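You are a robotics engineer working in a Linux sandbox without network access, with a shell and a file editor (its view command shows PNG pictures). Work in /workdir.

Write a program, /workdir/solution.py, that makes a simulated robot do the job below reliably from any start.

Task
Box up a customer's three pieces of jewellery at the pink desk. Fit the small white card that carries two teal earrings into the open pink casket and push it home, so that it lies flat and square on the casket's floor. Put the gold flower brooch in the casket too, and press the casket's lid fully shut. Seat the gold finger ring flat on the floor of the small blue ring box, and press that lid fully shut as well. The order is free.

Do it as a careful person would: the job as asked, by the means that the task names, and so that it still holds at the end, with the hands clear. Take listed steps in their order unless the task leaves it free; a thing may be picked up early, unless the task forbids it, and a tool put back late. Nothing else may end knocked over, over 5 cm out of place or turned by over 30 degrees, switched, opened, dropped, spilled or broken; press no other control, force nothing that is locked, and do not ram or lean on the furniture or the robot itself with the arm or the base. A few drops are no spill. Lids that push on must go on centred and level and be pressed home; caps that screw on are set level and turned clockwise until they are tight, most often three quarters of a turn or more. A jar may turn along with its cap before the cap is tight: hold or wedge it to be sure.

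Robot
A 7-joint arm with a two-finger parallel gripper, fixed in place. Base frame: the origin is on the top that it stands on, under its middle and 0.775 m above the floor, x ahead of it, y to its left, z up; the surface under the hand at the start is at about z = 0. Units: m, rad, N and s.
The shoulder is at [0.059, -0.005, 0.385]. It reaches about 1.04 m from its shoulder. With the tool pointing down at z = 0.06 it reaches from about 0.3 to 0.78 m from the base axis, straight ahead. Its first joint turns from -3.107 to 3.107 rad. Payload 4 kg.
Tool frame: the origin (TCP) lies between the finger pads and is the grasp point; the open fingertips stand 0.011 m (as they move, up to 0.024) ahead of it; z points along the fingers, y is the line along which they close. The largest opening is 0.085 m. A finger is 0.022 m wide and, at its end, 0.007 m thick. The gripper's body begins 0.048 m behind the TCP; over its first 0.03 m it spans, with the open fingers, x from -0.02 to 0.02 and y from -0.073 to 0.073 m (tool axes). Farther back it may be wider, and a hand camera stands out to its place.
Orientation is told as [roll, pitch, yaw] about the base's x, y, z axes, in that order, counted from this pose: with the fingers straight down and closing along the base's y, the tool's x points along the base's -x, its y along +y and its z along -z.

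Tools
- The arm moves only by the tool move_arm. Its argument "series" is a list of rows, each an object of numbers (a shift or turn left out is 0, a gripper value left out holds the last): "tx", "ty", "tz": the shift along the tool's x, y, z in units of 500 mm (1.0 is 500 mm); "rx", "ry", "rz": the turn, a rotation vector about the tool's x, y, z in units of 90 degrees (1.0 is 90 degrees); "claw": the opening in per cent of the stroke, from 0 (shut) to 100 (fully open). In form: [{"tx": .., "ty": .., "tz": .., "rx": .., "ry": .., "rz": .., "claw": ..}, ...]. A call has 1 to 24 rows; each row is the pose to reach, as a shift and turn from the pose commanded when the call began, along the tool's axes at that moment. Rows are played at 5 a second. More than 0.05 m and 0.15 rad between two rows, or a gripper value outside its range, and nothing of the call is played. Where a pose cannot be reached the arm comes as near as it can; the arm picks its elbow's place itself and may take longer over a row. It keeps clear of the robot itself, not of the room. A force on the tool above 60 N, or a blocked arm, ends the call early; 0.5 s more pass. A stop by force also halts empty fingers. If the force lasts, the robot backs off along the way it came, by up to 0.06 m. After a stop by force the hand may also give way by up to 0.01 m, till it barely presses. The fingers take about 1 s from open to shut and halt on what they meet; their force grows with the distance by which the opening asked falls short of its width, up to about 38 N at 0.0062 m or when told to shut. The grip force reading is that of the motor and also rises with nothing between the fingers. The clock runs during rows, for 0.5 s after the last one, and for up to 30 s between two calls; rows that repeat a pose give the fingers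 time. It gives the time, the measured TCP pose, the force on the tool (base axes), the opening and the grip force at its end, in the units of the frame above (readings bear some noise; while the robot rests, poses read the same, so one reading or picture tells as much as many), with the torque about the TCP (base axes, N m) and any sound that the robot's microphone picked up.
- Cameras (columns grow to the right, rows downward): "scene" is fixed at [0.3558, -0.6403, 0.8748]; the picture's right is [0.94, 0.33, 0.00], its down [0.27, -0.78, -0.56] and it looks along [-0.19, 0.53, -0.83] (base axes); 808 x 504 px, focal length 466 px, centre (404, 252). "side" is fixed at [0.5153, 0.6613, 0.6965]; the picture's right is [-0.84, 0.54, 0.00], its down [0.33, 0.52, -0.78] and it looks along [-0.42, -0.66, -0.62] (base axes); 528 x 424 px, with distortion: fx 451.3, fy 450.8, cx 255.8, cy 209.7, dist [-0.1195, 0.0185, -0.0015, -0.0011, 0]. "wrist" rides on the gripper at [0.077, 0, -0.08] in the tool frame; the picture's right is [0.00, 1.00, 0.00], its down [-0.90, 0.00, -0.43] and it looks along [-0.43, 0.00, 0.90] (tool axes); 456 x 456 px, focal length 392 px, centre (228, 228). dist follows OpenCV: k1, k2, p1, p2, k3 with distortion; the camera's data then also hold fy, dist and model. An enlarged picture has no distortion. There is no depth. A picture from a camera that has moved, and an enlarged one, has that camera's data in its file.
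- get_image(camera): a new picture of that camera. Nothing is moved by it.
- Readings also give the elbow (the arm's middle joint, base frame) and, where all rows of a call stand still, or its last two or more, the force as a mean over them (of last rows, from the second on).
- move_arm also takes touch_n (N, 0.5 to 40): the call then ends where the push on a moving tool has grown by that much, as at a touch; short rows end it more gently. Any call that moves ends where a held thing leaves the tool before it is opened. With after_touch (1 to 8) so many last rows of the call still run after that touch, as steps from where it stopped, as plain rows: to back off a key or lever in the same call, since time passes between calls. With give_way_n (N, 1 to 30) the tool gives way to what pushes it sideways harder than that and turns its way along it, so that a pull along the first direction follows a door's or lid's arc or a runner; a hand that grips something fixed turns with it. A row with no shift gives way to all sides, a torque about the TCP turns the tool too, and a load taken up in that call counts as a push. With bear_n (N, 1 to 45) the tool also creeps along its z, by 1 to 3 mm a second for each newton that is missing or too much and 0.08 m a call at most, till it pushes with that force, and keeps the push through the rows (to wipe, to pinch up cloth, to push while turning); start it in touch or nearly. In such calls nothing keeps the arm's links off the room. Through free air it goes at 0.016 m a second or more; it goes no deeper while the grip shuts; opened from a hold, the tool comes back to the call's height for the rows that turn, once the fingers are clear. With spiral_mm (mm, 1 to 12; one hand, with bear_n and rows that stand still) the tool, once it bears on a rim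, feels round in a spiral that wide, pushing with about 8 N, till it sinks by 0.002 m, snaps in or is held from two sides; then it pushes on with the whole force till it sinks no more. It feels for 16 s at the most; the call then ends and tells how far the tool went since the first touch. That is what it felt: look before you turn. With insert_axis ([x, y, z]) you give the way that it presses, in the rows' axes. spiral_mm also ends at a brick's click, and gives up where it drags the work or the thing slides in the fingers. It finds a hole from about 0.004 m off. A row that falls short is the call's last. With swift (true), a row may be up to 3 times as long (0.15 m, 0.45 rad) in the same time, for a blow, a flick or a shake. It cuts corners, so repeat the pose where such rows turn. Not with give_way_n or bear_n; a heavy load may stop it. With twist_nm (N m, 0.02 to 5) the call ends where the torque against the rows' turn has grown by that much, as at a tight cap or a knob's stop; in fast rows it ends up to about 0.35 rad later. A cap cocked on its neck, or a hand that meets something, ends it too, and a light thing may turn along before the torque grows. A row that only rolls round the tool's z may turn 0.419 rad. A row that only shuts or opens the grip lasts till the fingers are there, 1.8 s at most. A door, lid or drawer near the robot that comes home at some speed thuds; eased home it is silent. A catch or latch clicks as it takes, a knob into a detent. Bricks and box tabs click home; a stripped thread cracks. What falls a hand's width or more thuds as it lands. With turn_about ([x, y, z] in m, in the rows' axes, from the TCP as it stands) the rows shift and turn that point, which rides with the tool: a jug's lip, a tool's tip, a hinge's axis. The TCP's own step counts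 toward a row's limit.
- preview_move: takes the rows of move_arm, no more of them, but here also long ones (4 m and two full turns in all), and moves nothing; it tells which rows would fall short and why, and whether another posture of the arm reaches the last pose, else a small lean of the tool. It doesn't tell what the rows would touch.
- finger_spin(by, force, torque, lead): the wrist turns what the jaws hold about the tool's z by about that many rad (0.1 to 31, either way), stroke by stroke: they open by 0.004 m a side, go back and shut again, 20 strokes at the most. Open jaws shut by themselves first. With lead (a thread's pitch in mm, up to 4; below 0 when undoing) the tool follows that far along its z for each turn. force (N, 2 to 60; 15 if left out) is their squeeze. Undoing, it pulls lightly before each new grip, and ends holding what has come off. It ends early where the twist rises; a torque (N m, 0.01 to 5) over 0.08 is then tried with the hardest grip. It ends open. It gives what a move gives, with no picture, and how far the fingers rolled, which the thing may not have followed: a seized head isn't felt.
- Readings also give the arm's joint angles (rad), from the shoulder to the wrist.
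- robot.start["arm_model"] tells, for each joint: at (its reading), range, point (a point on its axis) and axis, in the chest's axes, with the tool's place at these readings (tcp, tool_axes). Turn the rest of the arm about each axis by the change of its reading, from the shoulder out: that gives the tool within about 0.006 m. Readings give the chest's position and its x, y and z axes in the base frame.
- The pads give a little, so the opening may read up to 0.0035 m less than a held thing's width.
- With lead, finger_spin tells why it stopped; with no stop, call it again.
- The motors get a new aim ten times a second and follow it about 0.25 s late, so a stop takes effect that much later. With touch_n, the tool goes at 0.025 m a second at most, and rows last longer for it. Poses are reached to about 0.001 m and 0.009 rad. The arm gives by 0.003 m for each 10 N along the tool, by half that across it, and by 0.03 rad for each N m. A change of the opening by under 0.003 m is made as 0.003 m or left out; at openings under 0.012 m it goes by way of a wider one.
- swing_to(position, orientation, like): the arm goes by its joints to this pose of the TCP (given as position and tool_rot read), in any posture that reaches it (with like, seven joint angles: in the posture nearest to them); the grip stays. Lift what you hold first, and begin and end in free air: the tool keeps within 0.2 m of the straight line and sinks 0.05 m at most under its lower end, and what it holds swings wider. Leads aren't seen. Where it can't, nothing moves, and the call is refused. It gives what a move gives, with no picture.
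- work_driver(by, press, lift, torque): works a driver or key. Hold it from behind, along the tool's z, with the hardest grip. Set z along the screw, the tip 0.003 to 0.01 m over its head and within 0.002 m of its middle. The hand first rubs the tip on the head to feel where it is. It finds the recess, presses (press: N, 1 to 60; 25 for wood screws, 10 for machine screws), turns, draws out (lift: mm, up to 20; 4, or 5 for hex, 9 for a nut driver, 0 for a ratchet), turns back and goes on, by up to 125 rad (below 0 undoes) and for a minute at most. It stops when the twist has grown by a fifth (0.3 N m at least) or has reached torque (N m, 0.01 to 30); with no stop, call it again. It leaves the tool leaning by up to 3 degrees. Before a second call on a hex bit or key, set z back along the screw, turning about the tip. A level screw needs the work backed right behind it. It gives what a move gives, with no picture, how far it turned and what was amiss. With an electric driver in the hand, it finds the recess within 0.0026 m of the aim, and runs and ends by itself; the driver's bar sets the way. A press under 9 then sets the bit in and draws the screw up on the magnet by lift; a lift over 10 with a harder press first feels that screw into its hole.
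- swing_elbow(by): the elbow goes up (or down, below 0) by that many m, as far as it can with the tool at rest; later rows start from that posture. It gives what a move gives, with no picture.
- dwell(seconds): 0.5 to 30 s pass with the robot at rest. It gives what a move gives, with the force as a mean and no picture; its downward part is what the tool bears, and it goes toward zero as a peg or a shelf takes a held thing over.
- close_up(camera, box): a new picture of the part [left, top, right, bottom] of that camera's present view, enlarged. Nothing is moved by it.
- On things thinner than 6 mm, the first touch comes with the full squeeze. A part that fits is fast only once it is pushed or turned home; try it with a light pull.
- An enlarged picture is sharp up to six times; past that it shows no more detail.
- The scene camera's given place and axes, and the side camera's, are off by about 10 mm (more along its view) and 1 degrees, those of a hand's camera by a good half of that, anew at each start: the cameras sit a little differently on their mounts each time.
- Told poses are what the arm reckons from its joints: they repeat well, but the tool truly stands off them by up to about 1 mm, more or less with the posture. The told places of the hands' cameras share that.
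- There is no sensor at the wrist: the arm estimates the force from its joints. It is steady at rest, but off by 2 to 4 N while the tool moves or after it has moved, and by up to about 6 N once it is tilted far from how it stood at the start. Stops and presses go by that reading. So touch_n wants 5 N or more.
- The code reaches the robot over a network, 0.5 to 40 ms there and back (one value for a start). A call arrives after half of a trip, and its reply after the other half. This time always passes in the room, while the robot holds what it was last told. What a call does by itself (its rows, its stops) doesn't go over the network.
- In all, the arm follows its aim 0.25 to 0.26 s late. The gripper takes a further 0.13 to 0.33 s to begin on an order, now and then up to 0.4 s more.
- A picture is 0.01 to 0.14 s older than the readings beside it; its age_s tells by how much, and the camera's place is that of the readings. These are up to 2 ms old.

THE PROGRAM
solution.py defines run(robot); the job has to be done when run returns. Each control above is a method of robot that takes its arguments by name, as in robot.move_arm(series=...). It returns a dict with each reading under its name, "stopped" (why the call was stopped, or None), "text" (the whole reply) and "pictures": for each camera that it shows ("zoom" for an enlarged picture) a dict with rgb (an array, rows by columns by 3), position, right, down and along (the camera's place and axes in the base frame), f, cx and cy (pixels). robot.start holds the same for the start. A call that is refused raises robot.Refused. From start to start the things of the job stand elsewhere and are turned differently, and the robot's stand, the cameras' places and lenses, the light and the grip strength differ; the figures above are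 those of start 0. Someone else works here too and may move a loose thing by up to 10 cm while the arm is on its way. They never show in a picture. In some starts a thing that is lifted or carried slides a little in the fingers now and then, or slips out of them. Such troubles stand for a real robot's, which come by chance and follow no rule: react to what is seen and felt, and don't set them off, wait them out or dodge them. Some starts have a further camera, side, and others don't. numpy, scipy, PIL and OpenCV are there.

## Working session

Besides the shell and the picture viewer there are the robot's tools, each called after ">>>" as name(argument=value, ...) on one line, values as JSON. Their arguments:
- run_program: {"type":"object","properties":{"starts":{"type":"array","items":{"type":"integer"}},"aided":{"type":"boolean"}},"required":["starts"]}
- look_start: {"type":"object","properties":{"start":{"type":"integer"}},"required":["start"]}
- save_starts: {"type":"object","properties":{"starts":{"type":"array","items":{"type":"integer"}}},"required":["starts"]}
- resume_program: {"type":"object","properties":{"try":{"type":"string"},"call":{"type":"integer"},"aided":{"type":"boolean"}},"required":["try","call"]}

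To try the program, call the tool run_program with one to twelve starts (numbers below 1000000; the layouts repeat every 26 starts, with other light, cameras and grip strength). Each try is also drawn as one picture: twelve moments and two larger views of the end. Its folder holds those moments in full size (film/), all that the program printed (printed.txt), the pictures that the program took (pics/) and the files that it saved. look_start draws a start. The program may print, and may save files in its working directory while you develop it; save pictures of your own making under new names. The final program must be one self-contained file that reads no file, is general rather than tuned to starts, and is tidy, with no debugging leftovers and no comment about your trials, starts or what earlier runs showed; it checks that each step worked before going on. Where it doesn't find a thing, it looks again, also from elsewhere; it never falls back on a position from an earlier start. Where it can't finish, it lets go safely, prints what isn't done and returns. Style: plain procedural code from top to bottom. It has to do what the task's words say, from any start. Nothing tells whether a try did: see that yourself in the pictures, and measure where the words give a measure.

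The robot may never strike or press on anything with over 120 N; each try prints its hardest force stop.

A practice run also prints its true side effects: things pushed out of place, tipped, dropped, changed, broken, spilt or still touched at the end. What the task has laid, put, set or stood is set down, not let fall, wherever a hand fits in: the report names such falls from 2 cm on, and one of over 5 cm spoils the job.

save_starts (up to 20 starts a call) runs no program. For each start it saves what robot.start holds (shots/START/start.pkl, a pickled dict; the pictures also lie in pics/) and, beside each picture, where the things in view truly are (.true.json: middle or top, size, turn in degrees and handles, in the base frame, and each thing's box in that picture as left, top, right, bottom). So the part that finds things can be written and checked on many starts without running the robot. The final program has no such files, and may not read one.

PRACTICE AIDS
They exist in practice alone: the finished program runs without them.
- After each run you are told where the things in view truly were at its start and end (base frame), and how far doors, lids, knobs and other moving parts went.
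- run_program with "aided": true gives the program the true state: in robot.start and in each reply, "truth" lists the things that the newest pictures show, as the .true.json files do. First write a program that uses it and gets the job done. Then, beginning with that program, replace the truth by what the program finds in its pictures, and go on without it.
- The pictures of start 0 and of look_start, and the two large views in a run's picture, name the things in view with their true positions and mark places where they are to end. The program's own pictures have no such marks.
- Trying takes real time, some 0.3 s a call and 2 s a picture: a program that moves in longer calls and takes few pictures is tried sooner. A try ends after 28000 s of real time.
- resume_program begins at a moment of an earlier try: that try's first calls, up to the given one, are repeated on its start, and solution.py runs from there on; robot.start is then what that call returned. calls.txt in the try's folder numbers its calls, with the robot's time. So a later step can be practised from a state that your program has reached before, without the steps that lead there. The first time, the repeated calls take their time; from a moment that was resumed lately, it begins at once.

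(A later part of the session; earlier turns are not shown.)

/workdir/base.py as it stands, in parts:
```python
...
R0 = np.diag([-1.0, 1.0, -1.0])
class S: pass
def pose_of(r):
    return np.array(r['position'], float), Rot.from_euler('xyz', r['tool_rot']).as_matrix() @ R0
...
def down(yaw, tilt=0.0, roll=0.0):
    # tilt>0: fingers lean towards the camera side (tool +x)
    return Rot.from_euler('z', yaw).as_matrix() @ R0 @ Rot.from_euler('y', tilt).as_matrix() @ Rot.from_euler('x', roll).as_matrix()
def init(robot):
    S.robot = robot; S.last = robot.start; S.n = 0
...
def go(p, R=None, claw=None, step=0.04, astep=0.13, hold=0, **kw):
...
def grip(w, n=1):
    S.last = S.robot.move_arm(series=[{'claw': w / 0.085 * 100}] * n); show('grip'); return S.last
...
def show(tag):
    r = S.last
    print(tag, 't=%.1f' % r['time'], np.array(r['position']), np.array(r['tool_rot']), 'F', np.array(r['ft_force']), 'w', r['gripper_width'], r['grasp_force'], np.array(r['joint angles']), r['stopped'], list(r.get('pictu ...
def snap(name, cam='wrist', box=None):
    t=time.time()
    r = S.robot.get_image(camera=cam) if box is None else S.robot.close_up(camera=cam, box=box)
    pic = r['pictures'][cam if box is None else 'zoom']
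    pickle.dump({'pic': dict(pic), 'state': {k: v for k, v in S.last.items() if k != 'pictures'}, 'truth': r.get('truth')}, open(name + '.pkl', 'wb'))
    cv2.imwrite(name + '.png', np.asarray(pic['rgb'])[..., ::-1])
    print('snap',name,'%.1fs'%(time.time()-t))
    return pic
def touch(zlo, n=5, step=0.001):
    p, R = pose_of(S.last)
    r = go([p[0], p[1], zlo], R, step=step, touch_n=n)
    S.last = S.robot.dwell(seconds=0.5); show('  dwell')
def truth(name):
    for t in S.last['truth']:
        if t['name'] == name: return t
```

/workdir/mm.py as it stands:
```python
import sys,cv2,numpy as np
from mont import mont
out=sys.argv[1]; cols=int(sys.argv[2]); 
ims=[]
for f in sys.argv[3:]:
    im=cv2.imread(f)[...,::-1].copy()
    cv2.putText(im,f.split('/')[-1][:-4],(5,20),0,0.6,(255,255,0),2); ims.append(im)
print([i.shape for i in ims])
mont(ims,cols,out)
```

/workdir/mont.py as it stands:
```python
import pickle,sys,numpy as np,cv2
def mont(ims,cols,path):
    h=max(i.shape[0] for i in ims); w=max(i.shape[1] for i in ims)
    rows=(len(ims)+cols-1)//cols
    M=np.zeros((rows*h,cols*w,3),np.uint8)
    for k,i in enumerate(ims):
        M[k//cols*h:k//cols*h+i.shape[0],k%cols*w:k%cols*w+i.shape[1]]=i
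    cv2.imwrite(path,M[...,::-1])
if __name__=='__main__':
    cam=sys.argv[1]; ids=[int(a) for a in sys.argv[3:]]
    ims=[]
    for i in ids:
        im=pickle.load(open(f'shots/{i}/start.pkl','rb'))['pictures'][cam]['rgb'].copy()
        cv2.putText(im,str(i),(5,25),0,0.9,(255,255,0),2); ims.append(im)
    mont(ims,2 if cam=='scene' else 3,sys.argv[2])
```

>>> run_program(starts=[0], aided=true)

```text
start 0: the program ran to its end; ended at 67 s after 43 calls; force stops 0; side effects: sale earrings is still touched; picture: runs/004_start0/film.png
truly, at the start (base frame, m): drop earring card middle [0.207, -0.37, 0.005], turned 5.0 degrees; pink trinket casket top [0.283, -0.099, 0.024], turned -45.0 degrees; flower brooch middle [0.211, 0.271, 0.005], turned 106.0 degrees; pink trinket casket lid middle [0.327, -0.055, 0.078], turned to 100.0 degrees (shut 0.0, open 100.0); finger ring middle [0.306, -0.464, 0.003], turned -99.0 degrees; blue ring box top [0.403, -0.191, 0.012], turned -135.0 degrees; blue ring box lid middle [0.431, -0.219, 0.043], turned to 100.0 degrees (shut 0.0, open 100.0); owl picture tile middle [0.509, -0.306, 0.14], turned -138.0 degrees; rose picture tile middle [0.586, -0.229, 0.14], turned -127.0 degrees; cash register seven key middle [0.53, -0.403, 0.155], slid to -0.0 (shut 0.0, open 0.003); church picture tile middle [0.431, -0.384, 0.14], turned -133.0 degrees; cash register four key middle [0.5, -0.433, 0.142], slid to -0.0 (shut 0.0, open 0.003); cash register eight key middle [0.559, -0.433, 0.155], slid to -0.0 (shut 0.0, open 0.003); lace box lid middle [0.492, -0.306, 0.082], turned -133.0 degrees; cash register five key middle [0.529, -0.462, 0.142], slid to -0.0 (shut 0.0, open 0.003); cash register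 one key middle [0.47, -0.463, 0.129], slid to -0.0 (shut 0.0, open 0.003)
truly, at the end (base frame, m): drop earring card middle [0.207, -0.369, 0.04], turned 5.0 degrees; pink trinket casket top [0.283, -0.099, 0.024], turned -45.0 degrees; flower brooch middle [0.211, 0.271, 0.005], turned 106.0 degrees; pink trinket casket lid middle [0.327, -0.055, 0.078], turned to 100.0 degrees (shut 0.0, open 100.0); finger ring middle [0.306, -0.464, 0.003], turned -99.0 degrees; blue ring box top [0.403, -0.191, 0.012], turned -135.0 degrees; blue ring box lid middle [0.431, -0.219, 0.043], turned to 100.0 degrees (shut 0.0, open 100.0); pink desk middle drawer middle [0.261, -0.263, -0.105], slid to 0.0 (shut 0.0, open 0.22); church picture tile middle [0.431, -0.384, 0.14], turned -133.0 degrees; ring box middle [0.403, -0.191, 0.01], turned -135.0 degrees; cash register one key middle [0.47, -0.463, 0.129], slid to -0.0 (shut 0.0, open 0.003); trinket casket middle [0.283, -0.099, 0.02], turned -45.0 degrees; lace box lid middle [0.492, -0.306, 0.082], turned -133.0 degrees; lace-covered box middle [0.492, -0.306, 0.041], turned -133.0 degrees; cash register four key middle [0.5, -0.433, 0.142], slid to -0.0 (shut 0.0, open 0.003); owl picture tile middle [0.509, -0.306, 0.14], turned -138.0 degrees
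truly, parts that move: pink trinket casket lid turns from 0 (shut) to 100 (open) degrees: 100 at the start, 100 to 100 on the way, 100 at the end; blue ring box lid turns from 0 (shut) to 100 (open) degrees: 100 at the start, 100 to 100 on the way, 100 at the end; cash register seven key slides from 0 (shut) to 3 (open) mm: -0 at the start, -0 to -0 on the way, -0 at the end; cash register four key slides from 0 (shut) to 3 (open) mm: -0 at the start, -0 to -0 on the way, -0 at the end; cash register eight key slides from 0 (shut) to 3 (open) mm: -0 at the start, -0 to -0 on the way, -0 at the end; cash register five key slides from 0 (shut) to 3 (open) mm: -0 at the start, -0 to -0 on the way, -0 at the end; cash register one key slides from 0 (shut) to 3 (open) mm: -0 at the start, -0 to -0 on the way, -0 at the end; cash register two key slides from 0 (shut) to 3 (open) mm: -0 at the start, -0 to -0 on the way, -0 at the end
 t=49.3 [ 0.4035 -0.1918  0.0358] [ 0.002  0.002 -0.791] F [-0.1  0.1  0.5] w 0.0 27.5 [-0.29   0.901  0.314  2.049 -0.859  0.328 -2.611] None [] 
go 1.3s t=50.6 [ 0.4024 -0.1901  0.17  ] [ 0.    -0.002 -0.784] F [ 1.  -0.4 -1.2] w 0.0 27.7 [-0.044  0.62   0.661  2.033 -0.599  0.684 -2.829] None [] 
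go 2.8s t=53.8 [ 0.3004 -0.1251  0.1705] [ 0.002 -0.002  0.785] F [ 1.5 -0.8  0. ] w 0.0 27.9 [-0.305  0.391  0.23   2.396 -0.246  0.374 -1.607] None [] 
go 1.3s t=54.9 [ 0.2994 -0.125   0.0694] [0.005 0.002 0.782] F [ 1.1 -0.6  1.1] w 0.0 27.7 [-0.506  0.75  -0.026  2.44  -0.38  -0.045 -1.494] None [] 
snap inck 0.5s
go 0.7s t=55.6 [ 0.3001 -0.125   0.0551] [-0.004  0.004  0.791] F [ 0.  -0.6  0.7] w 0.0 27.5 [-0.518  0.805 -0.052  2.442 -0.377 -0.113 -1.492] None [] 
go 2.4s t=58.3 [ 0.3007 -0.1256  0.0478] [-0.004  0.004  0.791] F [-0.2 -0.1  1. ] w 0.0 27.0 [-0.529  0.833 -0.063  2.438 -0.375 -0.14  -1.492] stopped in row 11: the force on the tool changed by as much as was asked; the commanded pose now lies on the row's line, as far along as the tool got [] 
  dwell t=59.3 [ 0.3007 -0.1256  0.0478] [-0.004  0.004  0.791] F [-0.1  0.1  0.9] w 0.0 27.6 [-0.529  0.833 -0.063  2.438 -0.375 -0.14  -1.492] None [] 
go 1.7s t=60.6 [ 0.2996 -0.1248  0.1702] [-0.002 -0.005  0.782] F [-0.5  0.6 -1.1] w 0.0 27.8 [-0.267  0.393  0.283  2.405 -0.307  0.374 -1.543] None [] 
go 1.6s t=62.5 [ 0.2063 -0.3711  0.1004] [0.002 0.    1.66 ] F [ 0.4 -0.6  0.1] w 0.0444 0.0 [-1.246  0.728 -0.068  2.023  0.119  0.396 -0.398] None [] 
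snap c0 0.6s
{'name': 'drop earring card', 'centre': [0.207, -0.37, 0.005], 'size': [0.05, 0.065, 0.009], 'yaw': 5.0, 'tilt': 0, 'foot_top_z': [0.0, 0.009]}
go 0.7s t=63.5 [ 0.2084 -0.3762  0.0397] [ 0.002 -0.002  1.658] F [ 0.5 -0.3  1.2] w 0.0444 0.1 [-1.225  0.881 -0.038  2.     0.122  0.264 -0.4  ] None [] 
go 0.8s t=64.6 [ 0.2074 -0.3774  0.0258] [0.002 0.    1.658] F [-0.1  0.7  1.3] w 0.0444 0.1 [-1.223  0.916 -0.033  1.995  0.122  0.232 -0.4  ] None [] 
snap c1 0.7s
grip t=66.0 [ 0.2074 -0.3774  0.0258] [0.002 0.    1.658] F [-0.1  0.7  1.5] w 0.03 32.1 [-1.223  0.916 -0.033  1.995  0.122  0.232 -0.398] None [] 
snap c2 0.4s
go 1.4s t=67.3 [ 0.2082 -0.3764  0.0606] [0.002 0.002 1.658] F [-1.1  0.3 -2. ] w 0.03 32.1 [-1.229  0.827 -0.044  2.007  0.113  0.309 -0.393] None [] 
snap c3 0.5s
{'name': 'drop earring card', 'centre': [0.207, -0.369, 0.04], 'size': [0.05, 0.065, 0.009], 'yaw': 5.0, 'tilt': 0, 'foot_top_z': [0.035, 0.044]}
snap c4 0.8s
```

```bash
cd /workdir; d=runs/004_start0; head -32 $d/printed.txt | cut -c1-130 | sed 's/\] \[[^]]*\] F/] F/' ; python3 mm.py v/a.png 3 $d/closed.png $d/inck.png $d/c1.png $d/c2.png $d/c3.png $d/c4.png
```

```text
go 1.6s t=1.9 [ 0.2991 -0.3005  0.3   ] F [ 1.3  0.8 -0.6] w 0.0853 0.0 [-0.358  0.342  0.719  1.89  -0.272
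go 2.0s t=5.1 [ 0.2995 -0.2995  0.032 ] F [-0.4  0.  -0.6] w 0.0853 0.0 [-0.738  0.895  0.227  2.072 -0.747
go 3.8s t=10.6 [ 0.2994 -0.2992  0.0106] F [0.4 0.1 0.9] w 0.0853 0.3 [-0.775  0.948  0.173  2.063 -0.773  
  dwell t=11.6 [ 0.2994 -0.2994  0.0106] F [0.5 0.1 0.7] w 0.0853 0.0 [-0.775  0.948  0.173  2.061 -0.773  
go 1.3s t=13.5 [ 0.3    -0.3001  0.0319] F [ 0.7 -0.6 -1.3] w 0.0652 0.1 [-0.738  0.895  0.222  2.079 -0.76
go 2.4s t=17.3 [ 0.2997 -0.3005  0.0176] F [-0.4 -0.4  2. ] w 0.0652 0.0 [-0.764  0.93   0.185  2.07  -0.77
  dwell t=18.3 [ 0.2998 -0.3005  0.0176] F [-0.3 -0.3  1.7] w 0.0652 0.2 [-0.763  0.93   0.185  2.07  -0.77
go 1.3s t=20.2 [ 0.2999 -0.3001  0.0315] F [-0.3 -0.1 -0.8] w 0.0452 0.0 [-0.735  0.895  0.225  2.077 -0.77
go 2.1s t=23.3 [ 0.3    -0.2995  0.0217] F [-0.2 -0.9  2.6] w 0.0452 0.0 [-0.752  0.92   0.199  2.073 -0.78
  dwell t=24.3 [ 0.3001 -0.2994  0.0217] F [-0.1 -1.   2.5] w 0.0452 0.1 [-0.752  0.92   0.199  2.073 -0.78
go 1.3s t=26.3 [ 0.3002 -0.3     0.032 ] F [ 0.2  0.  -1.3] w 0.0352 0.1 [-0.726  0.897  0.241  2.068 -0.76
go 1.8s t=28.9 [ 0.3004 -0.3004  0.0231] F [ 0.  -0.9  1.6] w 0.0352 0.1 [-0.742  0.92   0.22   2.061 -0.77
  dwell t=30.0 [ 0.3004 -0.3004  0.0231] F [-0.1 -0.9  1.5] w 0.0352 0.1 [-0.742  0.92   0.22   2.061 -0.77
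go 1.2s t=31.9 [ 0.2992 -0.2996  0.0318] F [ 1.1 -0.9 -0.6] w 0.0204 0.0 [-0.75   0.894  0.215  2.082 -0.78
go 1.8s t=34.4 [ 0.2997 -0.3     0.0241] F [-0.9  0.   2.2] w 0.0204 0.0 [-0.763  0.913  0.197  2.075 -0.79
  dwell t=35.4 [ 0.2997 -0.3     0.0241] F [-1.   0.1  2.1] w 0.0204 0.1 [-0.763  0.913  0.197  2.075 -0.79
go 1.5s t=37.3 [ 0.2994 -0.2997  0.0317] F [-0.4 -0.6  0. ] w 0.0 27.5 [-0.728  0.895  0.236  2.077 -0.785 
go 2.3s t=40.1 [ 0.3001 -0.3001  0.0239] F [ 0.3 -0.6  2. ] w 0.0 27.8 [-0.742  0.916  0.216  2.072 -0.796 
  dwell t=41.1 [ 0.3001 -0.3001  0.0239] F [ 0.2 -0.7  1.8] w 0.0 28.2 [-0.742  0.916  0.216  2.072 -0.796 
go 0.7s t=41.8 [ 0.2995 -0.2996  0.0499] F [-0.1 -0.3 -1.3] w 0.0 28.2 [-0.712  0.85   0.271  2.087 -0.771 
snap closed 0.5s
go 1.6s t=43.5 [ 0.4003 -0.1898  0.1194] F [ 0.8 -0.4  0.1] w 0.0 27.5 [-0.133  0.717  0.539  2.066 -0.702 
go 0.9s t=44.4 [ 0.4022 -0.1913  0.0492] F [0.3 0.7 0.6] w 0.0 28.1 [-0.264  0.871  0.353  2.054 -0.831  0.
go 3.3s t=48.3 [ 0.4033 -0.1919  0.0358] F [-0.2  0.1  0.7] w 0.0 27.8 [-0.29   0.901  0.314  2.049 -0.859 
  dwell t=49.3 [ 0.4035 -0.1918  0.0358] F [-0.1  0.1  0.5] w 0.0 27.5 [-0.29   0.901  0.314  2.049 -0.859 
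go 1.3s t=50.6 [ 0.4024 -0.1901  0.17  ] F [ 1.  -0.4 -1.2] w 0.0 27.7 [-0.044  0.62   0.661  2.033 -0.599 
go 2.8s t=53.8 [ 0.3004 -0.1251  0.1705] F [ 1.5 -0.8  0. ] w 0.0 27.9 [-0.305  0.391  0.23   2.396 -0.246 
go 1.3s t=54.9 [ 0.2994 -0.125   0.0694] F [ 1.1 -0.6  1.1] w 0.0 27.7 [-0.506  0.75  -0.026  2.44  -0.38  -0.
snap inck 0.5s
go 0.7s t=55.6 [ 0.3001 -0.125   0.0551] F [ 0.  -0.6  0.7] w 0.0 27.5 [-0.518  0.805 -0.052  2.442 -0.377 
go 2.4s t=58.3 [ 0.3007 -0.1256  0.0478] F [-0.2 -0.1  1. ] w 0.0 27.0 [-0.529  0.833 -0.063  2.438 -0.375 
  dwell t=59.3 [ 0.3007 -0.1256  0.0478] F [-0.1  0.1  0.9] w 0.0 27.6 [-0.529  0.833 -0.063  2.438 -0.375 
[(456, 456, 3), (456, 456, 3), (456, 456, 3), (456, 456, 3), (456, 456, 3), (504, 808, 3)]
```

View /workdir/v/a.png

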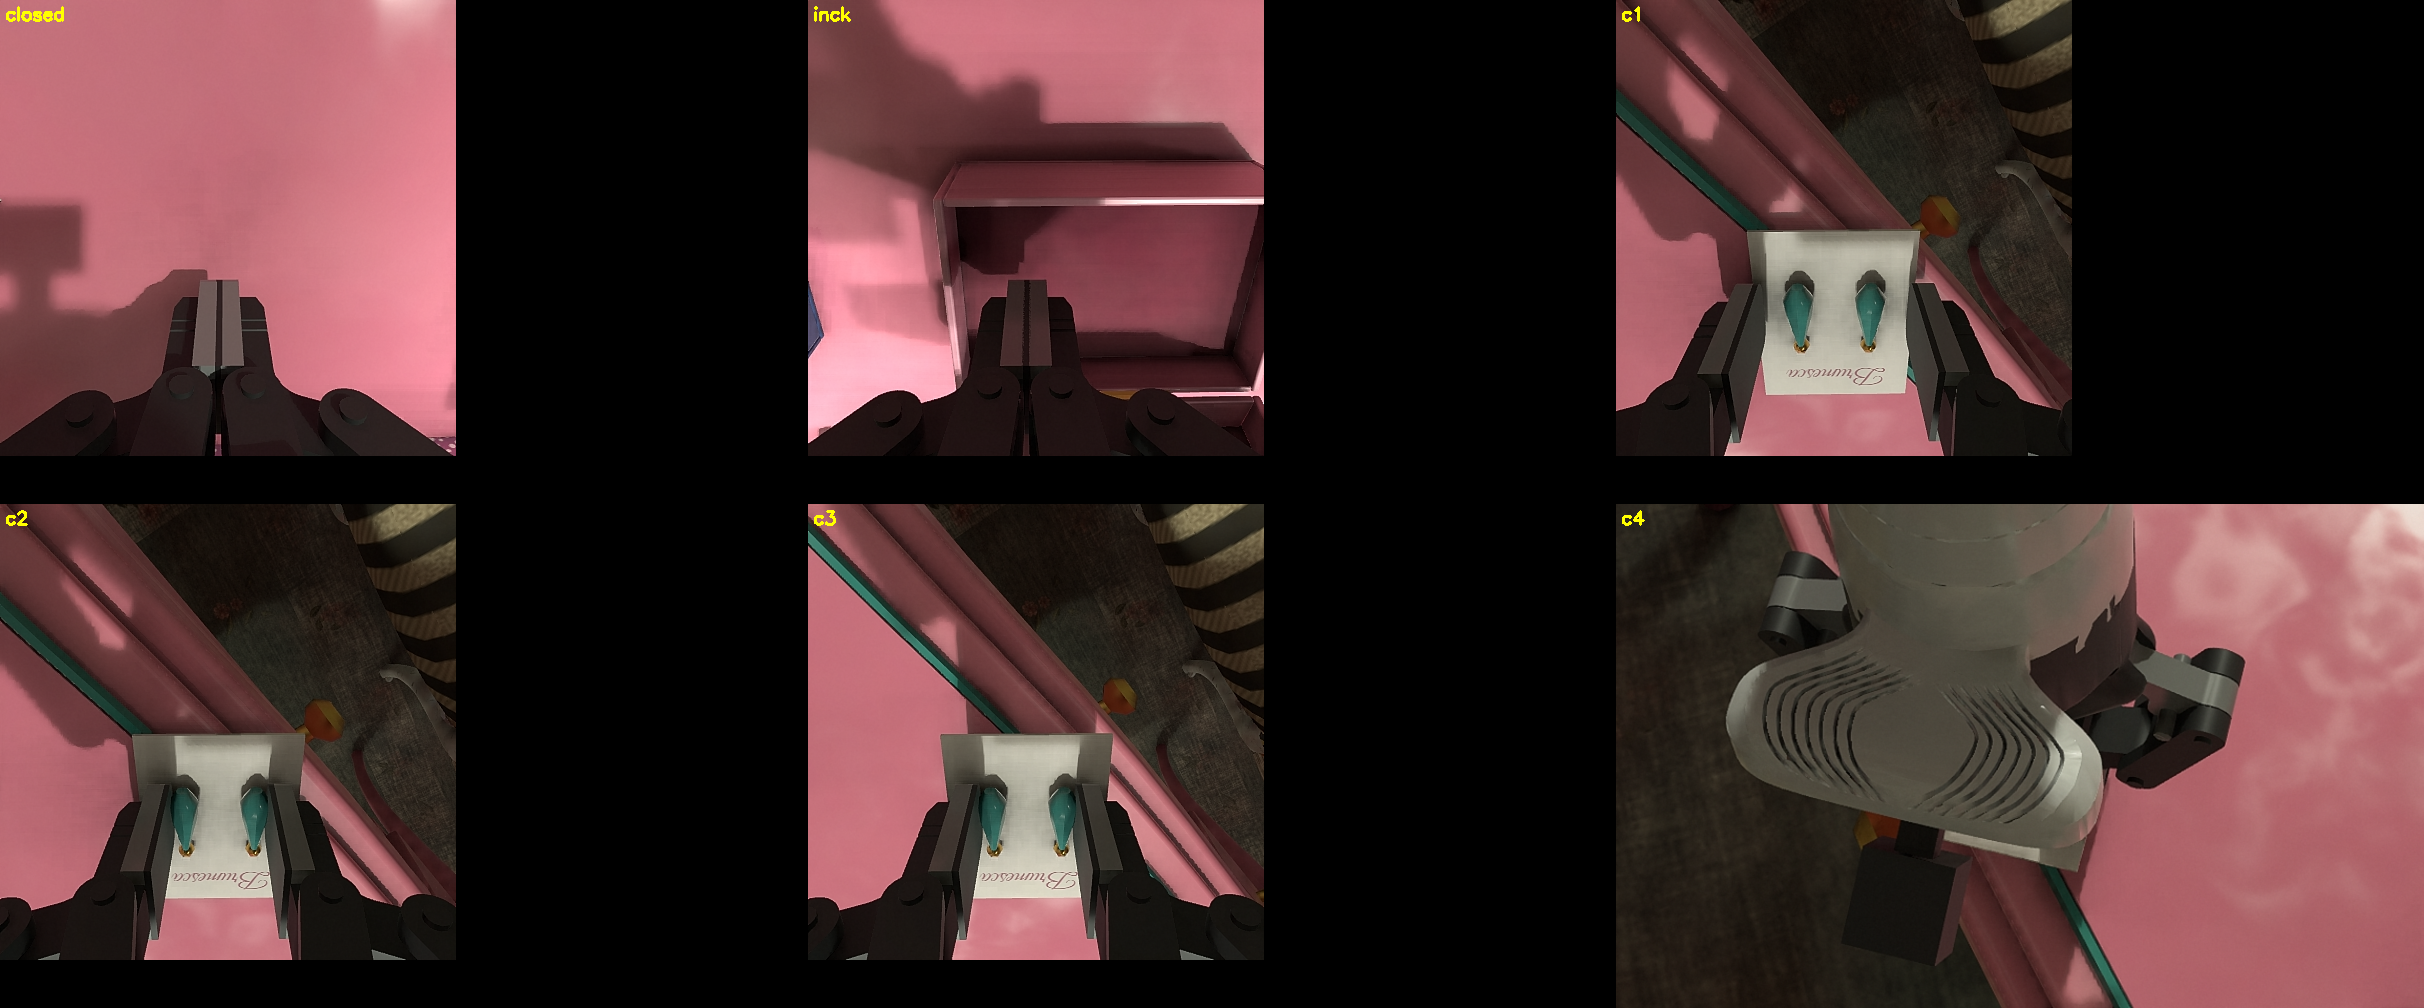

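```bash
cd /workdir; cat > e3.py <<'E'
def lidnow(n):
    r=S.robot.get_image(camera='scene')
    for t in r['truth']:
        if t['name']==n: print('   lid',t['now'],t['pivot'],t['centre'])
def run(robot):
    init(robot)
    # ring widths
    go([0.33,-0.40,0.30],down(np.radians(45)))
    go([0.306,-0.464,0.06],down(np.radians(45)),claw=0.04)
    for a in (-9,21,51,81):
        snap('r'); t=truth('finger ring'); print(t)
        c=t['centre'][:2]
        go([*c,0.05],down(np.radians(a)),claw=0.04)
        go([*c,0.0255],step=0.008); grip(0.01); 
        if a==81: snap('rg',box=[168,240,288,360])
        grip(0.04); go([*c,0.05])
    # ring box lid
    u=np.array([1,-1,0])/2**.5; piv=np.array([0.42,-0.208,0.021]); Z=np.array([0,0,1.])
    go([0.35,-0.3,0.2],down(np.radians(-45)),claw=0.0)
    go(piv+u*0.04+Z*0.12); 
    go(piv+u*0.04+Z*(0.033+0.024),step=0.01)
    for x in (0.03,0.025,0.02,0.01,0.0,-0.01,-0.02):
        go(piv+u*x+Z*(0.033+0.024),step=0.003); lidnow('blue ring box lid'); print(S.last['text'][-200:] if 'sound' in S.last['text'] else '')
    go(piv-u*0.03+Z*0.07); lidnow('blue ring box lid')
    touch(0.05,n=10); lidnow('blue ring box lid'); print(S.last['text'])
    go(piv-u*0.03+Z*0.16); lidnow('blue ring box lid'); snap('rbshut')
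    # casket lid
    u=np.array([1,1,0])/2**.5; piv=np.array([0.311,-0.071,0.041])
    go(piv+u*0.05+Z*0.16,down(np.radians(45)))
    go(piv+u*0.05+Z*(0.06+0.024),step=0.01)
    for x in (0.035,0.025,0.015,0.0,-0.015,-0.03,-0.045):
        go(piv+u*x+Z*(0.06+0.024),step=0.004); lidnow('pink trinket casket lid')
    go(piv-u*0.06+Z*0.075+np.array([0.01,-0.01,0])); lidnow('pink trinket casket lid')
    touch(0.06,n=10); lidnow('pink trinket casket lid'); print(S.last['text'])
    go(piv-u*0.04+Z*0.16); lidnow('pink trinket casket lid'); snap('ckshut')
E
cat base.py e3.py > solution.py
```

```text
(no output)
```

>>> run_program(starts=[0], aided=true)

```text
start 0: the program ran to its end; ended at 83 s after 78 calls; force stops 0; side effects: none; picture: runs/005_start0/film.png
truly, at the start (base frame, m): drop earring card middle [0.207, -0.37, 0.005], turned 5.0 degrees; pink trinket casket top [0.283, -0.099, 0.024], turned -45.0 degrees; flower brooch middle [0.211, 0.271, 0.005], turned 106.0 degrees; pink trinket casket lid middle [0.327, -0.055, 0.078], turned to 100.0 degrees (shut 0.0, open 100.0); finger ring middle [0.306, -0.464, 0.003], turned -99.0 degrees; blue ring box top [0.403, -0.191, 0.012], turned -135.0 degrees; blue ring box lid middle [0.431, -0.219, 0.043], turned to 100.0 degrees (shut 0.0, open 100.0); owl picture tile middle [0.509, -0.306, 0.14], turned -138.0 degrees; rose picture tile middle [0.586, -0.229, 0.14], turned -127.0 degrees; cash register seven key middle [0.53, -0.403, 0.155], slid to -0.0 (shut 0.0, open 0.003); church picture tile middle [0.431, -0.384, 0.14], turned -133.0 degrees; cash register four key middle [0.5, -0.433, 0.142], slid to -0.0 (shut 0.0, open 0.003); cash register eight key middle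 [0.559, -0.433, 0.155], slid to -0.0 (shut 0.0, open 0.003); lace box lid middle [0.492, -0.306, 0.082], turned -133.0 degrees; cash register five key middle [0.529, -0.462, 0.142], slid to -0.0 (shut 0.0, open 0.003); cash register one key middle [0.47, -0.463, 0.129], slid to -0.0 (shut 0.0, open 0.003)
truly, at the end (base frame, m): drop earring card middle [0.207, -0.37, 0.005], turned 5.0 degrees; pink trinket casket top [0.283, -0.099, 0.024], turned -45.0 degrees; flower brooch middle [0.211, 0.271, 0.005], turned 106.0 degrees; pink trinket casket lid middle [0.283, -0.099, 0.057], turned to -0.0 degrees (shut 0.0, open 100.0); finger ring middle [0.304, -0.463, 0.003], turned -99.0 degrees; blue ring box top [0.403, -0.191, 0.012], turned -135.0 degrees; blue ring box lid middle [0.403, -0.191, 0.033], turned to -0.0 degrees (shut 0.0, open 100.0); trinket casket middle [0.283, -0.099, 0.02], turned -45.0 degrees; card terminal ok key middle [0.389, -0.031, 0.02], slid to -0.0 (shut 0.0, open 0.003); ring box middle [0.403, -0.191, 0.01], turned -135.0 degrees; card terminal middle [0.442, -0.046, 0.021], turned -127.0 degrees; size marker middle [0.411, 0.05, 0.009], turned -85.0 degrees; size marker middle [0.455, 0.026, 0.009], turned -115.0 degrees; hand gel cap middle [0.569, -0.11, 0.097], turned -135.0 degrees; marker cap middle [0.497, 0.114, 0.164], turned -135.0 degrees; owl picture tile middle [0.509, -0.306, 0.14], turned -138.0 degrees
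truly, parts that move: pink trinket casket lid turns from 0 (shut) to 100 (open) degrees: 100 at the start, -0 to 100 on the way, -0 at the end; blue ring box lid turns from 0 (shut) to 100 (open) degrees: 100 at the start, -0 to 100 on the way, -0 at the end; cash register seven key slides from 0 (shut) to 3 (open) mm: -0 at the start, -0 to -0 on the way, -0 at the end; cash register four key slides from 0 (shut) to 3 (open) mm: -0 at the start, -0 to -0 on the way, -0 at the end; cash register eight key slides from 0 (shut) to 3 (open) mm: -0 at the start, -0 to -0 on the way, -0 at the end; cash register five key slides from 0 (shut) to 3 (open) mm: -0 at the start, -0 to -0 on the way, -0 at the end; cash register one key slides from 0 (shut) to 3 (open) mm: -0 at the start, -0 to -0 on the way, -0 at the end; cash register two key slides from 0 (shut) to 3 (open) mm: -0 at the start, -0 to -0 on the way, -0 at the end
2  2.424 -0.452  0.192 -1.696] None [] 
   lid 82.2 [0.311, -0.071, 0.041] [0.318, -0.063, 0.083]
go 1.3s t=66.5 [ 0.3217 -0.0604  0.1248] [-0.002  0.     0.784] F [1.  1.  0.7] w 0.0 30.4 [-0.119  0.545  0.148  2.442 -0.449  0.176 -1.67 ] None [] 
   lid 72.0 [0.311, -0.071, 0.041] [0.313, -0.069, 0.084]
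go 1.4s t=67.8 [ 0.3108 -0.0716  0.1249] [-0.002  0.     0.784] F [0.6 0.5 0.3] w 0.0 30.3 [-0.187  0.541  0.126  2.464 -0.438  0.152 -1.628] None [] 
   lid 57.8 [0.311, -0.071, 0.041] [0.306, -0.076, 0.083]
go 1.6s t=69.2 [ 0.3006 -0.0817  0.125 ] [-0.002  0.     0.784] F [ 0.8 -0.1 -0.5] w 0.0 30.4 [-0.248  0.536  0.108  2.485 -0.426  0.133 -1.592] None [] 
   lid 47.1 [0.311, -0.071, 0.041] [0.3, -0.082, 0.081]
go 1.7s t=70.5 [ 0.2897 -0.0919  0.1252] [-0.002  0.     0.784] F [ 0.1 -0.1  0.3] w 0.0 30.7 [-0.316  0.531  0.091  2.506 -0.412  0.113 -1.553] None [] 
   lid 20.4 [0.311, -0.071, 0.041] [0.288, -0.093, 0.07]
go 1.2s t=71.8 [ 0.2793 -0.1031  0.1247] [-0.002  0.     0.784] F [0.2 1.  0. ] w 0.0 30.6 [-0.389  0.531  0.072  2.522 -0.393  0.096 -1.513] None [] 
   lid -0.0 [0.311, -0.071, 0.041] [0.283, -0.099, 0.057]
go 0.7s t=72.6 [ 0.2777 -0.1232  0.116 ] [ 0.    -0.002  0.784] F [-0.1  0.2  0.7] w 0.0 30.3 [-0.483  0.569  0.051  2.499 -0.368  0.077 -1.463] None [] 
   lid -0.0 [0.311, -0.071, 0.041] [0.283, -0.099, 0.057]
go 2.9s t=80.6 [ 0.2787 -0.1232  0.0866] [-0.002  0.     0.784] F [1.2 0.  2.8] w 0.0 27.4 [-0.545  0.689 -0.035  2.506 -0.38  -0.059 -1.459] stopped in row 11: the force on the tool changed by as much as was asked; the commanded pose now lies on the row's line, as far along as the tool got [] 
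  dwell t=81.6 [ 0.2787 -0.1231  0.0866] [-0.002  0.     0.784] F [ 1.2 -0.2  2.6] w 0.0 27.8 [-0.545  0.689 -0.035  2.506 -0.38  -0.059 -1.459] None [] 
   lid -0.0 [0.311, -0.071, 0.041] [0.283, -0.099, 0.057]
time: 81.6
position: [0.2787, -0.1231, 0.0866]
tool_rot: [-0.002, 0.0, 0.784]
ft_force: [1.2, -0.2, 2.6]
mean force: [1.25, -0.14, 2.69]
moment: [-0.04, 0.04, 0.04]
gripper_width: 0.0
grasp_force: 27.8
joint angles: [-0.545, 0.689, -0.035, 2.506, -0.38, -0.059, -1.459]
elbow: [0.2859, -0.143, 0.7101]
chest position: [-0.0001, 0.0, 0.3848]
chest axes: [[1.0, 0.0, 0.0], [0.0, 1.0, 0.0], [0.0, 0.0, 1.0]]
go 1.3s t=82.7 [ 0.2819 -0.0994  0.201 ] [-0.005 -0.002  0.783] F [-0.1 -0.5 -1.5] w 0.0 30.5 [-0.087  0.253  0.408  2.449 -0.225  0.464 -1.674] None [] 
   lid -0.0 [0.311, -0.071, 0.041] [0.283, -0.099, 0.057]
snap ckshut 0.6s
```

```bash
cd /workdir; d=runs/005_start0; grep -E "grip|lid|finger ring|sound|heard" $d/printed.txt | cut -c1-110 | head -50; python3 mm.py v/a.png 3 $d/rg.png $d/rbshut.png $d/ckshut.png
```

```text
{'name': 'finger ring', 'centre': [0.306, -0.464, 0.003], 'size': [0.021, 0.024, 0.006], 'yaw': -99.0, 'tilt':
grip t=9.1 [ 0.3065 -0.4643  0.025 ] [-0.002  0.002 -0.154] F [-0.2 -0.7  0.9] w 0.0208 37.8 [-0.834  1.061  0
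grip t=10.4 [ 0.3065 -0.4643  0.025 ] [-0.002  0.002 -0.154] F [-0.2 -0.6  0.8] w 0.04 0.0 [-0.834  1.061  0.4
{'name': 'finger ring', 'centre': [0.305, -0.464, 0.003], 'size': [0.021, 0.024, 0.006], 'yaw': -99.0, 'tilt':
grip t=15.3 [ 0.3046 -0.4637  0.025 ] [ 0.    -0.005  0.361] F [0.5 0.1 1.2] w 0.024 38.0 [-0.92   1.04   0.28
grip t=16.4 [ 0.3046 -0.4637  0.025 ] [ 0.    -0.005  0.361] F [0.5 0.1 1.1] w 0.0396 0.0 [-0.92   1.04   0.28
{'name': 'finger ring', 'centre': [0.305, -0.464, 0.003], 'size': [0.021, 0.024, 0.006], 'yaw': -99.0, 'tilt':
grip t=21.5 [ 0.3044 -0.4644  0.0253] [0.004 0.    0.895] F [ 0.3 -0.2  0.4] w 0.0208 37.7 [-0.977  1.031  0.1
grip t=22.6 [ 0.3044 -0.4644  0.0252] [0.004 0.    0.895] F [ 0.2 -0.2  0.2] w 0.04 0.1 [-0.977  1.031  0.183 
{'name': 'finger ring', 'centre': [0.305, -0.463, 0.003], 'size': [0.021, 0.024, 0.006], 'yaw': -99.0, 'tilt':
grip t=27.5 [ 0.3045 -0.4619  0.0252] [0.    0.004 1.407] F [ 0.9 -0.7  1.5] w 0.024 37.8 [-1.052  1.023  0.05
grip t=28.7 [ 0.3045 -0.4619  0.0251] [0.    0.004 1.407] F [ 0.8 -0.7  1.3] w 0.0396 0.1 [-1.052  1.023  0.05
   lid 90.6 [0.42, -0.208, 0.021] [0.429, -0.216, 0.045]
   lid 82.6 [0.42, -0.208, 0.021] [0.426, -0.214, 0.047]
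   lid 74.4 [0.42, -0.208, 0.021] [0.423, -0.211, 0.048]
   lid 55.3 [0.42, -0.208, 0.021] [0.417, -0.205, 0.048]
   lid 40.2 [0.42, -0.208, 0.021] [0.412, -0.2, 0.046]
   lid 31.2 [0.42, -0.208, 0.021] [0.41, -0.197, 0.044]
   lid 24.8 [0.42, -0.208, 0.021] [0.408, -0.196, 0.042]
   lid 23.7 [0.42, -0.208, 0.021] [0.408, -0.195, 0.041]
   lid -0.0 [0.42, -0.208, 0.021] [0.403, -0.191, 0.033]
gripper_width: 0.0
   lid -0.0 [0.42, -0.208, 0.021] [0.403, -0.191, 0.033]
   lid 91.2 [0.311, -0.071, 0.041] [0.323, -0.059, 0.081]
   lid 82.2 [0.311, -0.071, 0.041] [0.318, -0.063, 0.083]
   lid 72.0 [0.311, -0.071, 0.041] [0.313, -0.069, 0.084]
   lid 57.8 [0.311, -0.071, 0.041] [0.306, -0.076, 0.083]
   lid 47.1 [0.311, -0.071, 0.041] [0.3, -0.082, 0.081]
   lid 20.4 [0.311, -0.071, 0.041] [0.288, -0.093, 0.07]
   lid -0.0 [0.311, -0.071, 0.041] [0.283, -0.099, 0.057]
   lid -0.0 [0.311, -0.071, 0.041] [0.283, -0.099, 0.057]
   lid -0.0 [0.311, -0.071, 0.041] [0.283, -0.099, 0.057]
gripper_width: 0.0
   lid -0.0 [0.311, -0.071, 0.041] [0.283, -0.099, 0.057]
[(456, 456, 3), (456, 456, 3), (456, 456, 3)]
```

View /workdir/v/a.png

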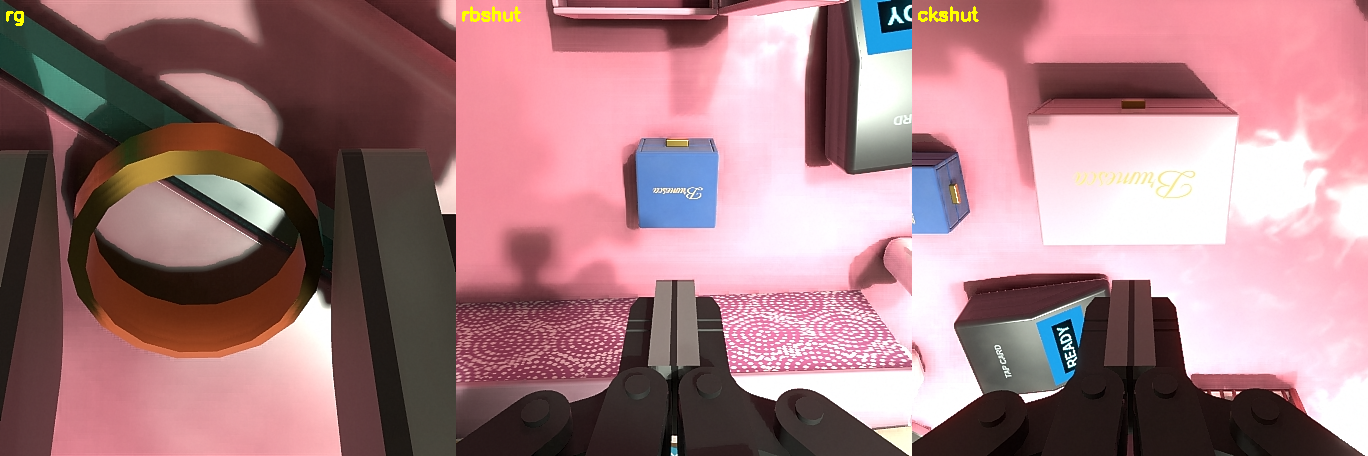

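View /workdir/runs/005_start0/film.png

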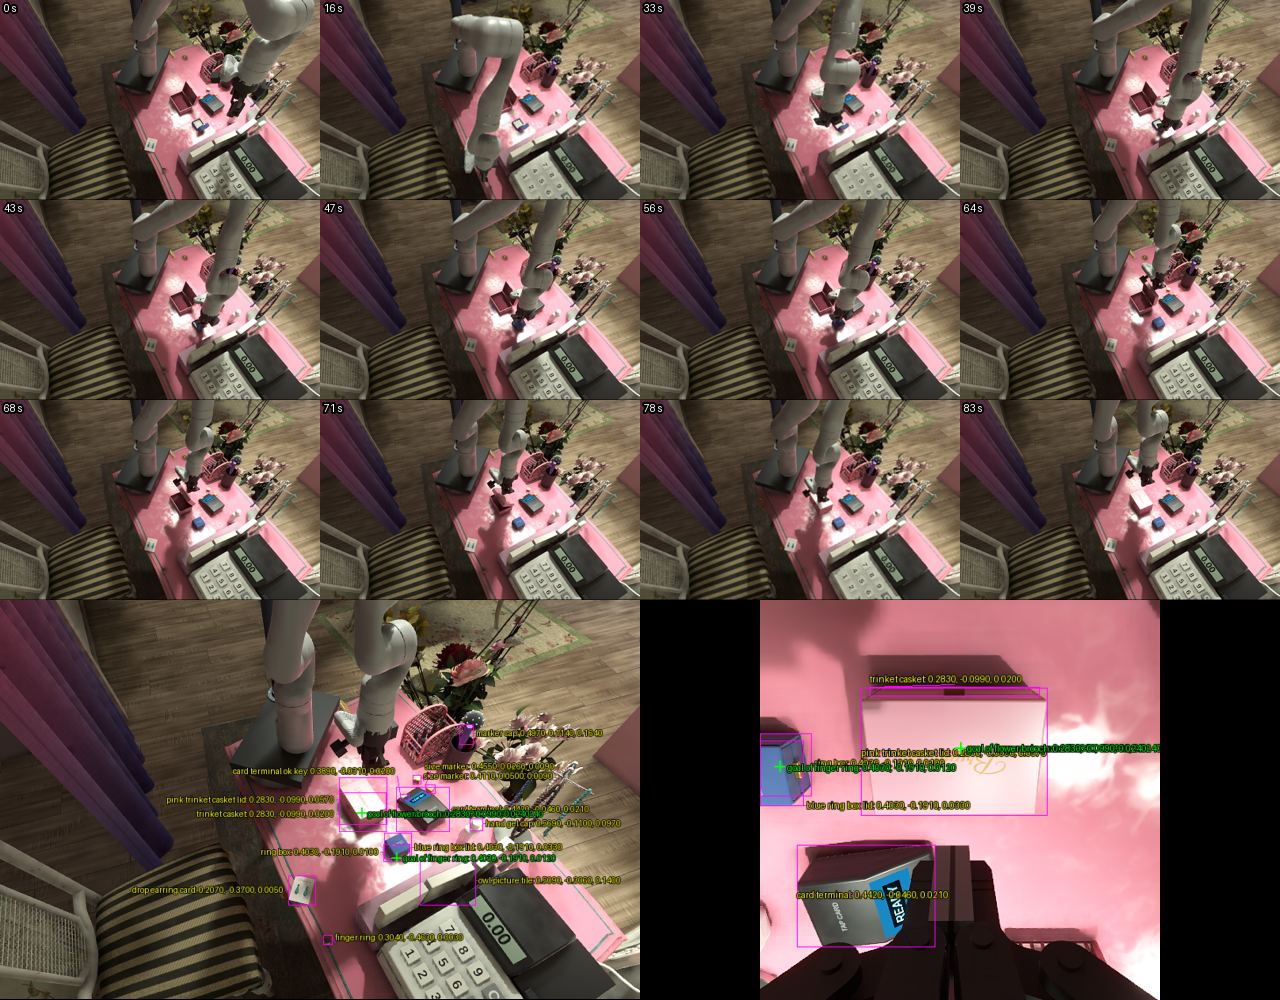

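```bash
cd /workdir
cat >> base.py <<'E'
AX=np.array([0.06,0.0])
def wrap(a): return (a+np.pi)%(2*np.pi)-np.pi
def az_of(p): return np.arctan2(p[1]-AX[1],p[0]-AX[0])
def split(R):
    z=R[:,2]; ax=np.cross([0,0,-1.],z); s=np.linalg.norm(ax)
    lean=ax/max(s,1e-9)*np.arctan2(s,-z[2])
    M=Rot.from_rotvec(-lean).as_matrix()@R@R0
    return np.arctan2(M[1,0],M[0,0]),lean
def travel(p,R,claw=None):
    p=np.array(p,float); p0,Ra=pose_of(S.last); y0,l0=split(Ra); y1,l1=split(R)
    a0,a1=az_of(p0),az_of(p); q7=S.last['joint angles'][6]
    s0=q7+wrap(y0-a0-np.pi-q7); s1=wrap(y1-a1-np.pi)
    r0,r1=np.linalg.norm(p0[:2]-AX),np.linalg.norm(p[:2]-AX)
    n=int(max(1,np.ceil(np.linalg.norm([r1-r0,max(r0,r1)*(a1-a0),p[2]-p0[2]])/0.04),np.ceil((abs(s1+a1-s0-a0)+np.linalg.norm(l1-l0))/0.13)))
    P=[]
    for k in range(1,n+1):
        t=k/n; a=a0+t*(a1-a0); r=r0+t*(r1-r0)
        P.append((np.array([AX[0]+r*np.cos(a),r*np.sin(a),p0[2]+t*(p[2]-p0[2])]),Rot.from_rotvec(l0+t*(l1-l0)).as_matrix()@down(s0+t*(s1-s0)+a+np.pi)))
    while P:
        p0,Ra=pose_of(S.last)
        rows=[dict(zip(['tx','ty','tz','rx','ry','rz'],np.r_[Ra.T@(q-p0)/0.5,Rot.from_matrix(Ra.T@Q).as_rotvec()/(np.pi/2)].tolist())) for q,Q in P[:24]]
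        if claw is not None:
            for r in rows: r['claw']=claw/0.085*100
        P=P[24:]
        S.last=S.robot.move_arm(series=rows)
        if S.last['stopped']: break
    show('travel')
def zoom_at(name,p,half):
    pic=S.robot.start['pictures']['wrist']; p0,R=pose_of(S.last)
    c=p0+R@np.array([0.077,0,-0.08]); d=R.T@(np.array(p)-c)
    zc=d@[-0.43,0,0.903]; u=228+392*d[1]/zc; v=228+392*(d@[-0.903,0,-0.43])/zc; h=min(228,max(38,392*half/zc))
    u=np.clip(u,h,456-h); v=np.clip(v,h,456-h)
    return snap(name,box=[int(u-h),int(v-h),int(u-h)+int(2*h),int(v-h)+int(2*h)])
E
cat > e4.py <<'E'
def run(robot):
    init(robot)
    T={t['name']:t for t in robot.start['truth']}
    p,R=pose_of(S.last)
    go([p[0],p[1],max(p[2],0.34)])
    ck=np.array(T['pink trinket casket']['top']); rb=np.array(T['blue ring box']['top']); ac=az_of(ck)
    k=0
    for r,z,tilt,offs in ((0.33,0.31,15,(-50,-15,20,55,90)),(0.46,0.34,25,(45,15,-15,-40))):
        for o in offs:
            a=ac+np.radians(o)
            travel([AX[0]+r*np.cos(a),r*np.sin(a),z],down(a+np.pi,np.radians(tilt)))
            snap('sv%d'%k); k+=1
            if k==3: snap('scene','scene')
    yb=np.radians(T['blue ring box']['yaw']+90)
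    travel([rb[0],rb[1],0.26],down(yb-0.3))
    k=0
    for dy,z,off in ((-0.3,0.26,0.0),(-1.8,0.26,0.0),(-3.3,0.26,0.0),(-3.3,0.15,-0.02),(-1.8,0.13,0.0),(-0.1,0.13,0.0),(0,0.085,0.0)):
        Rr=down(yb+dy)
        travel(np.array([rb[0],rb[1],z])-Rr[:,0]*off,Rr); zoom_at('rb%d'%k,rb+[0,0,0.012],0.055); k+=1
    travel([rb[0],rb[1],0.17],down(yb-0.2))
    yc=np.radians(T['pink trinket casket']['yaw']+90)
    rad=np.array([np.cos(ac),np.sin(ac),0]); k=0
    for dy,z in ((0,0.24),(0,0.16),(1.2,0.2)):
        travel(np.array([ck[0],ck[1],z])+rad*0.025,down(yc+dy)); zoom_at('ck%d'%k,ck+[0,0,0.02],0.085); k+=1
    for n,tag in (('drop earring card','card'),('finger ring','ring'),('flower brooch','brooch')):
        t=None
        for q in robot.start['truth']+S.last['truth']:
            if q['name']==n: t=q
        if t is None: continue
        c=np.array(t['centre']); a=az_of(c); r=max(0.27,np.linalg.norm(c[:2]-AX)-0.03)
        p,R=pose_of(S.last); travel([p[0],p[1],0.25],R)
        travel([AX[0]+r*np.cos(a),r*np.sin(a),0.25],down(a+np.pi,0.15)); snap(tag+'0'); zoom_at(tag+'1',c,0.06)
E
cat base.py e4.py > solution.py
```

```text
(no output)
```

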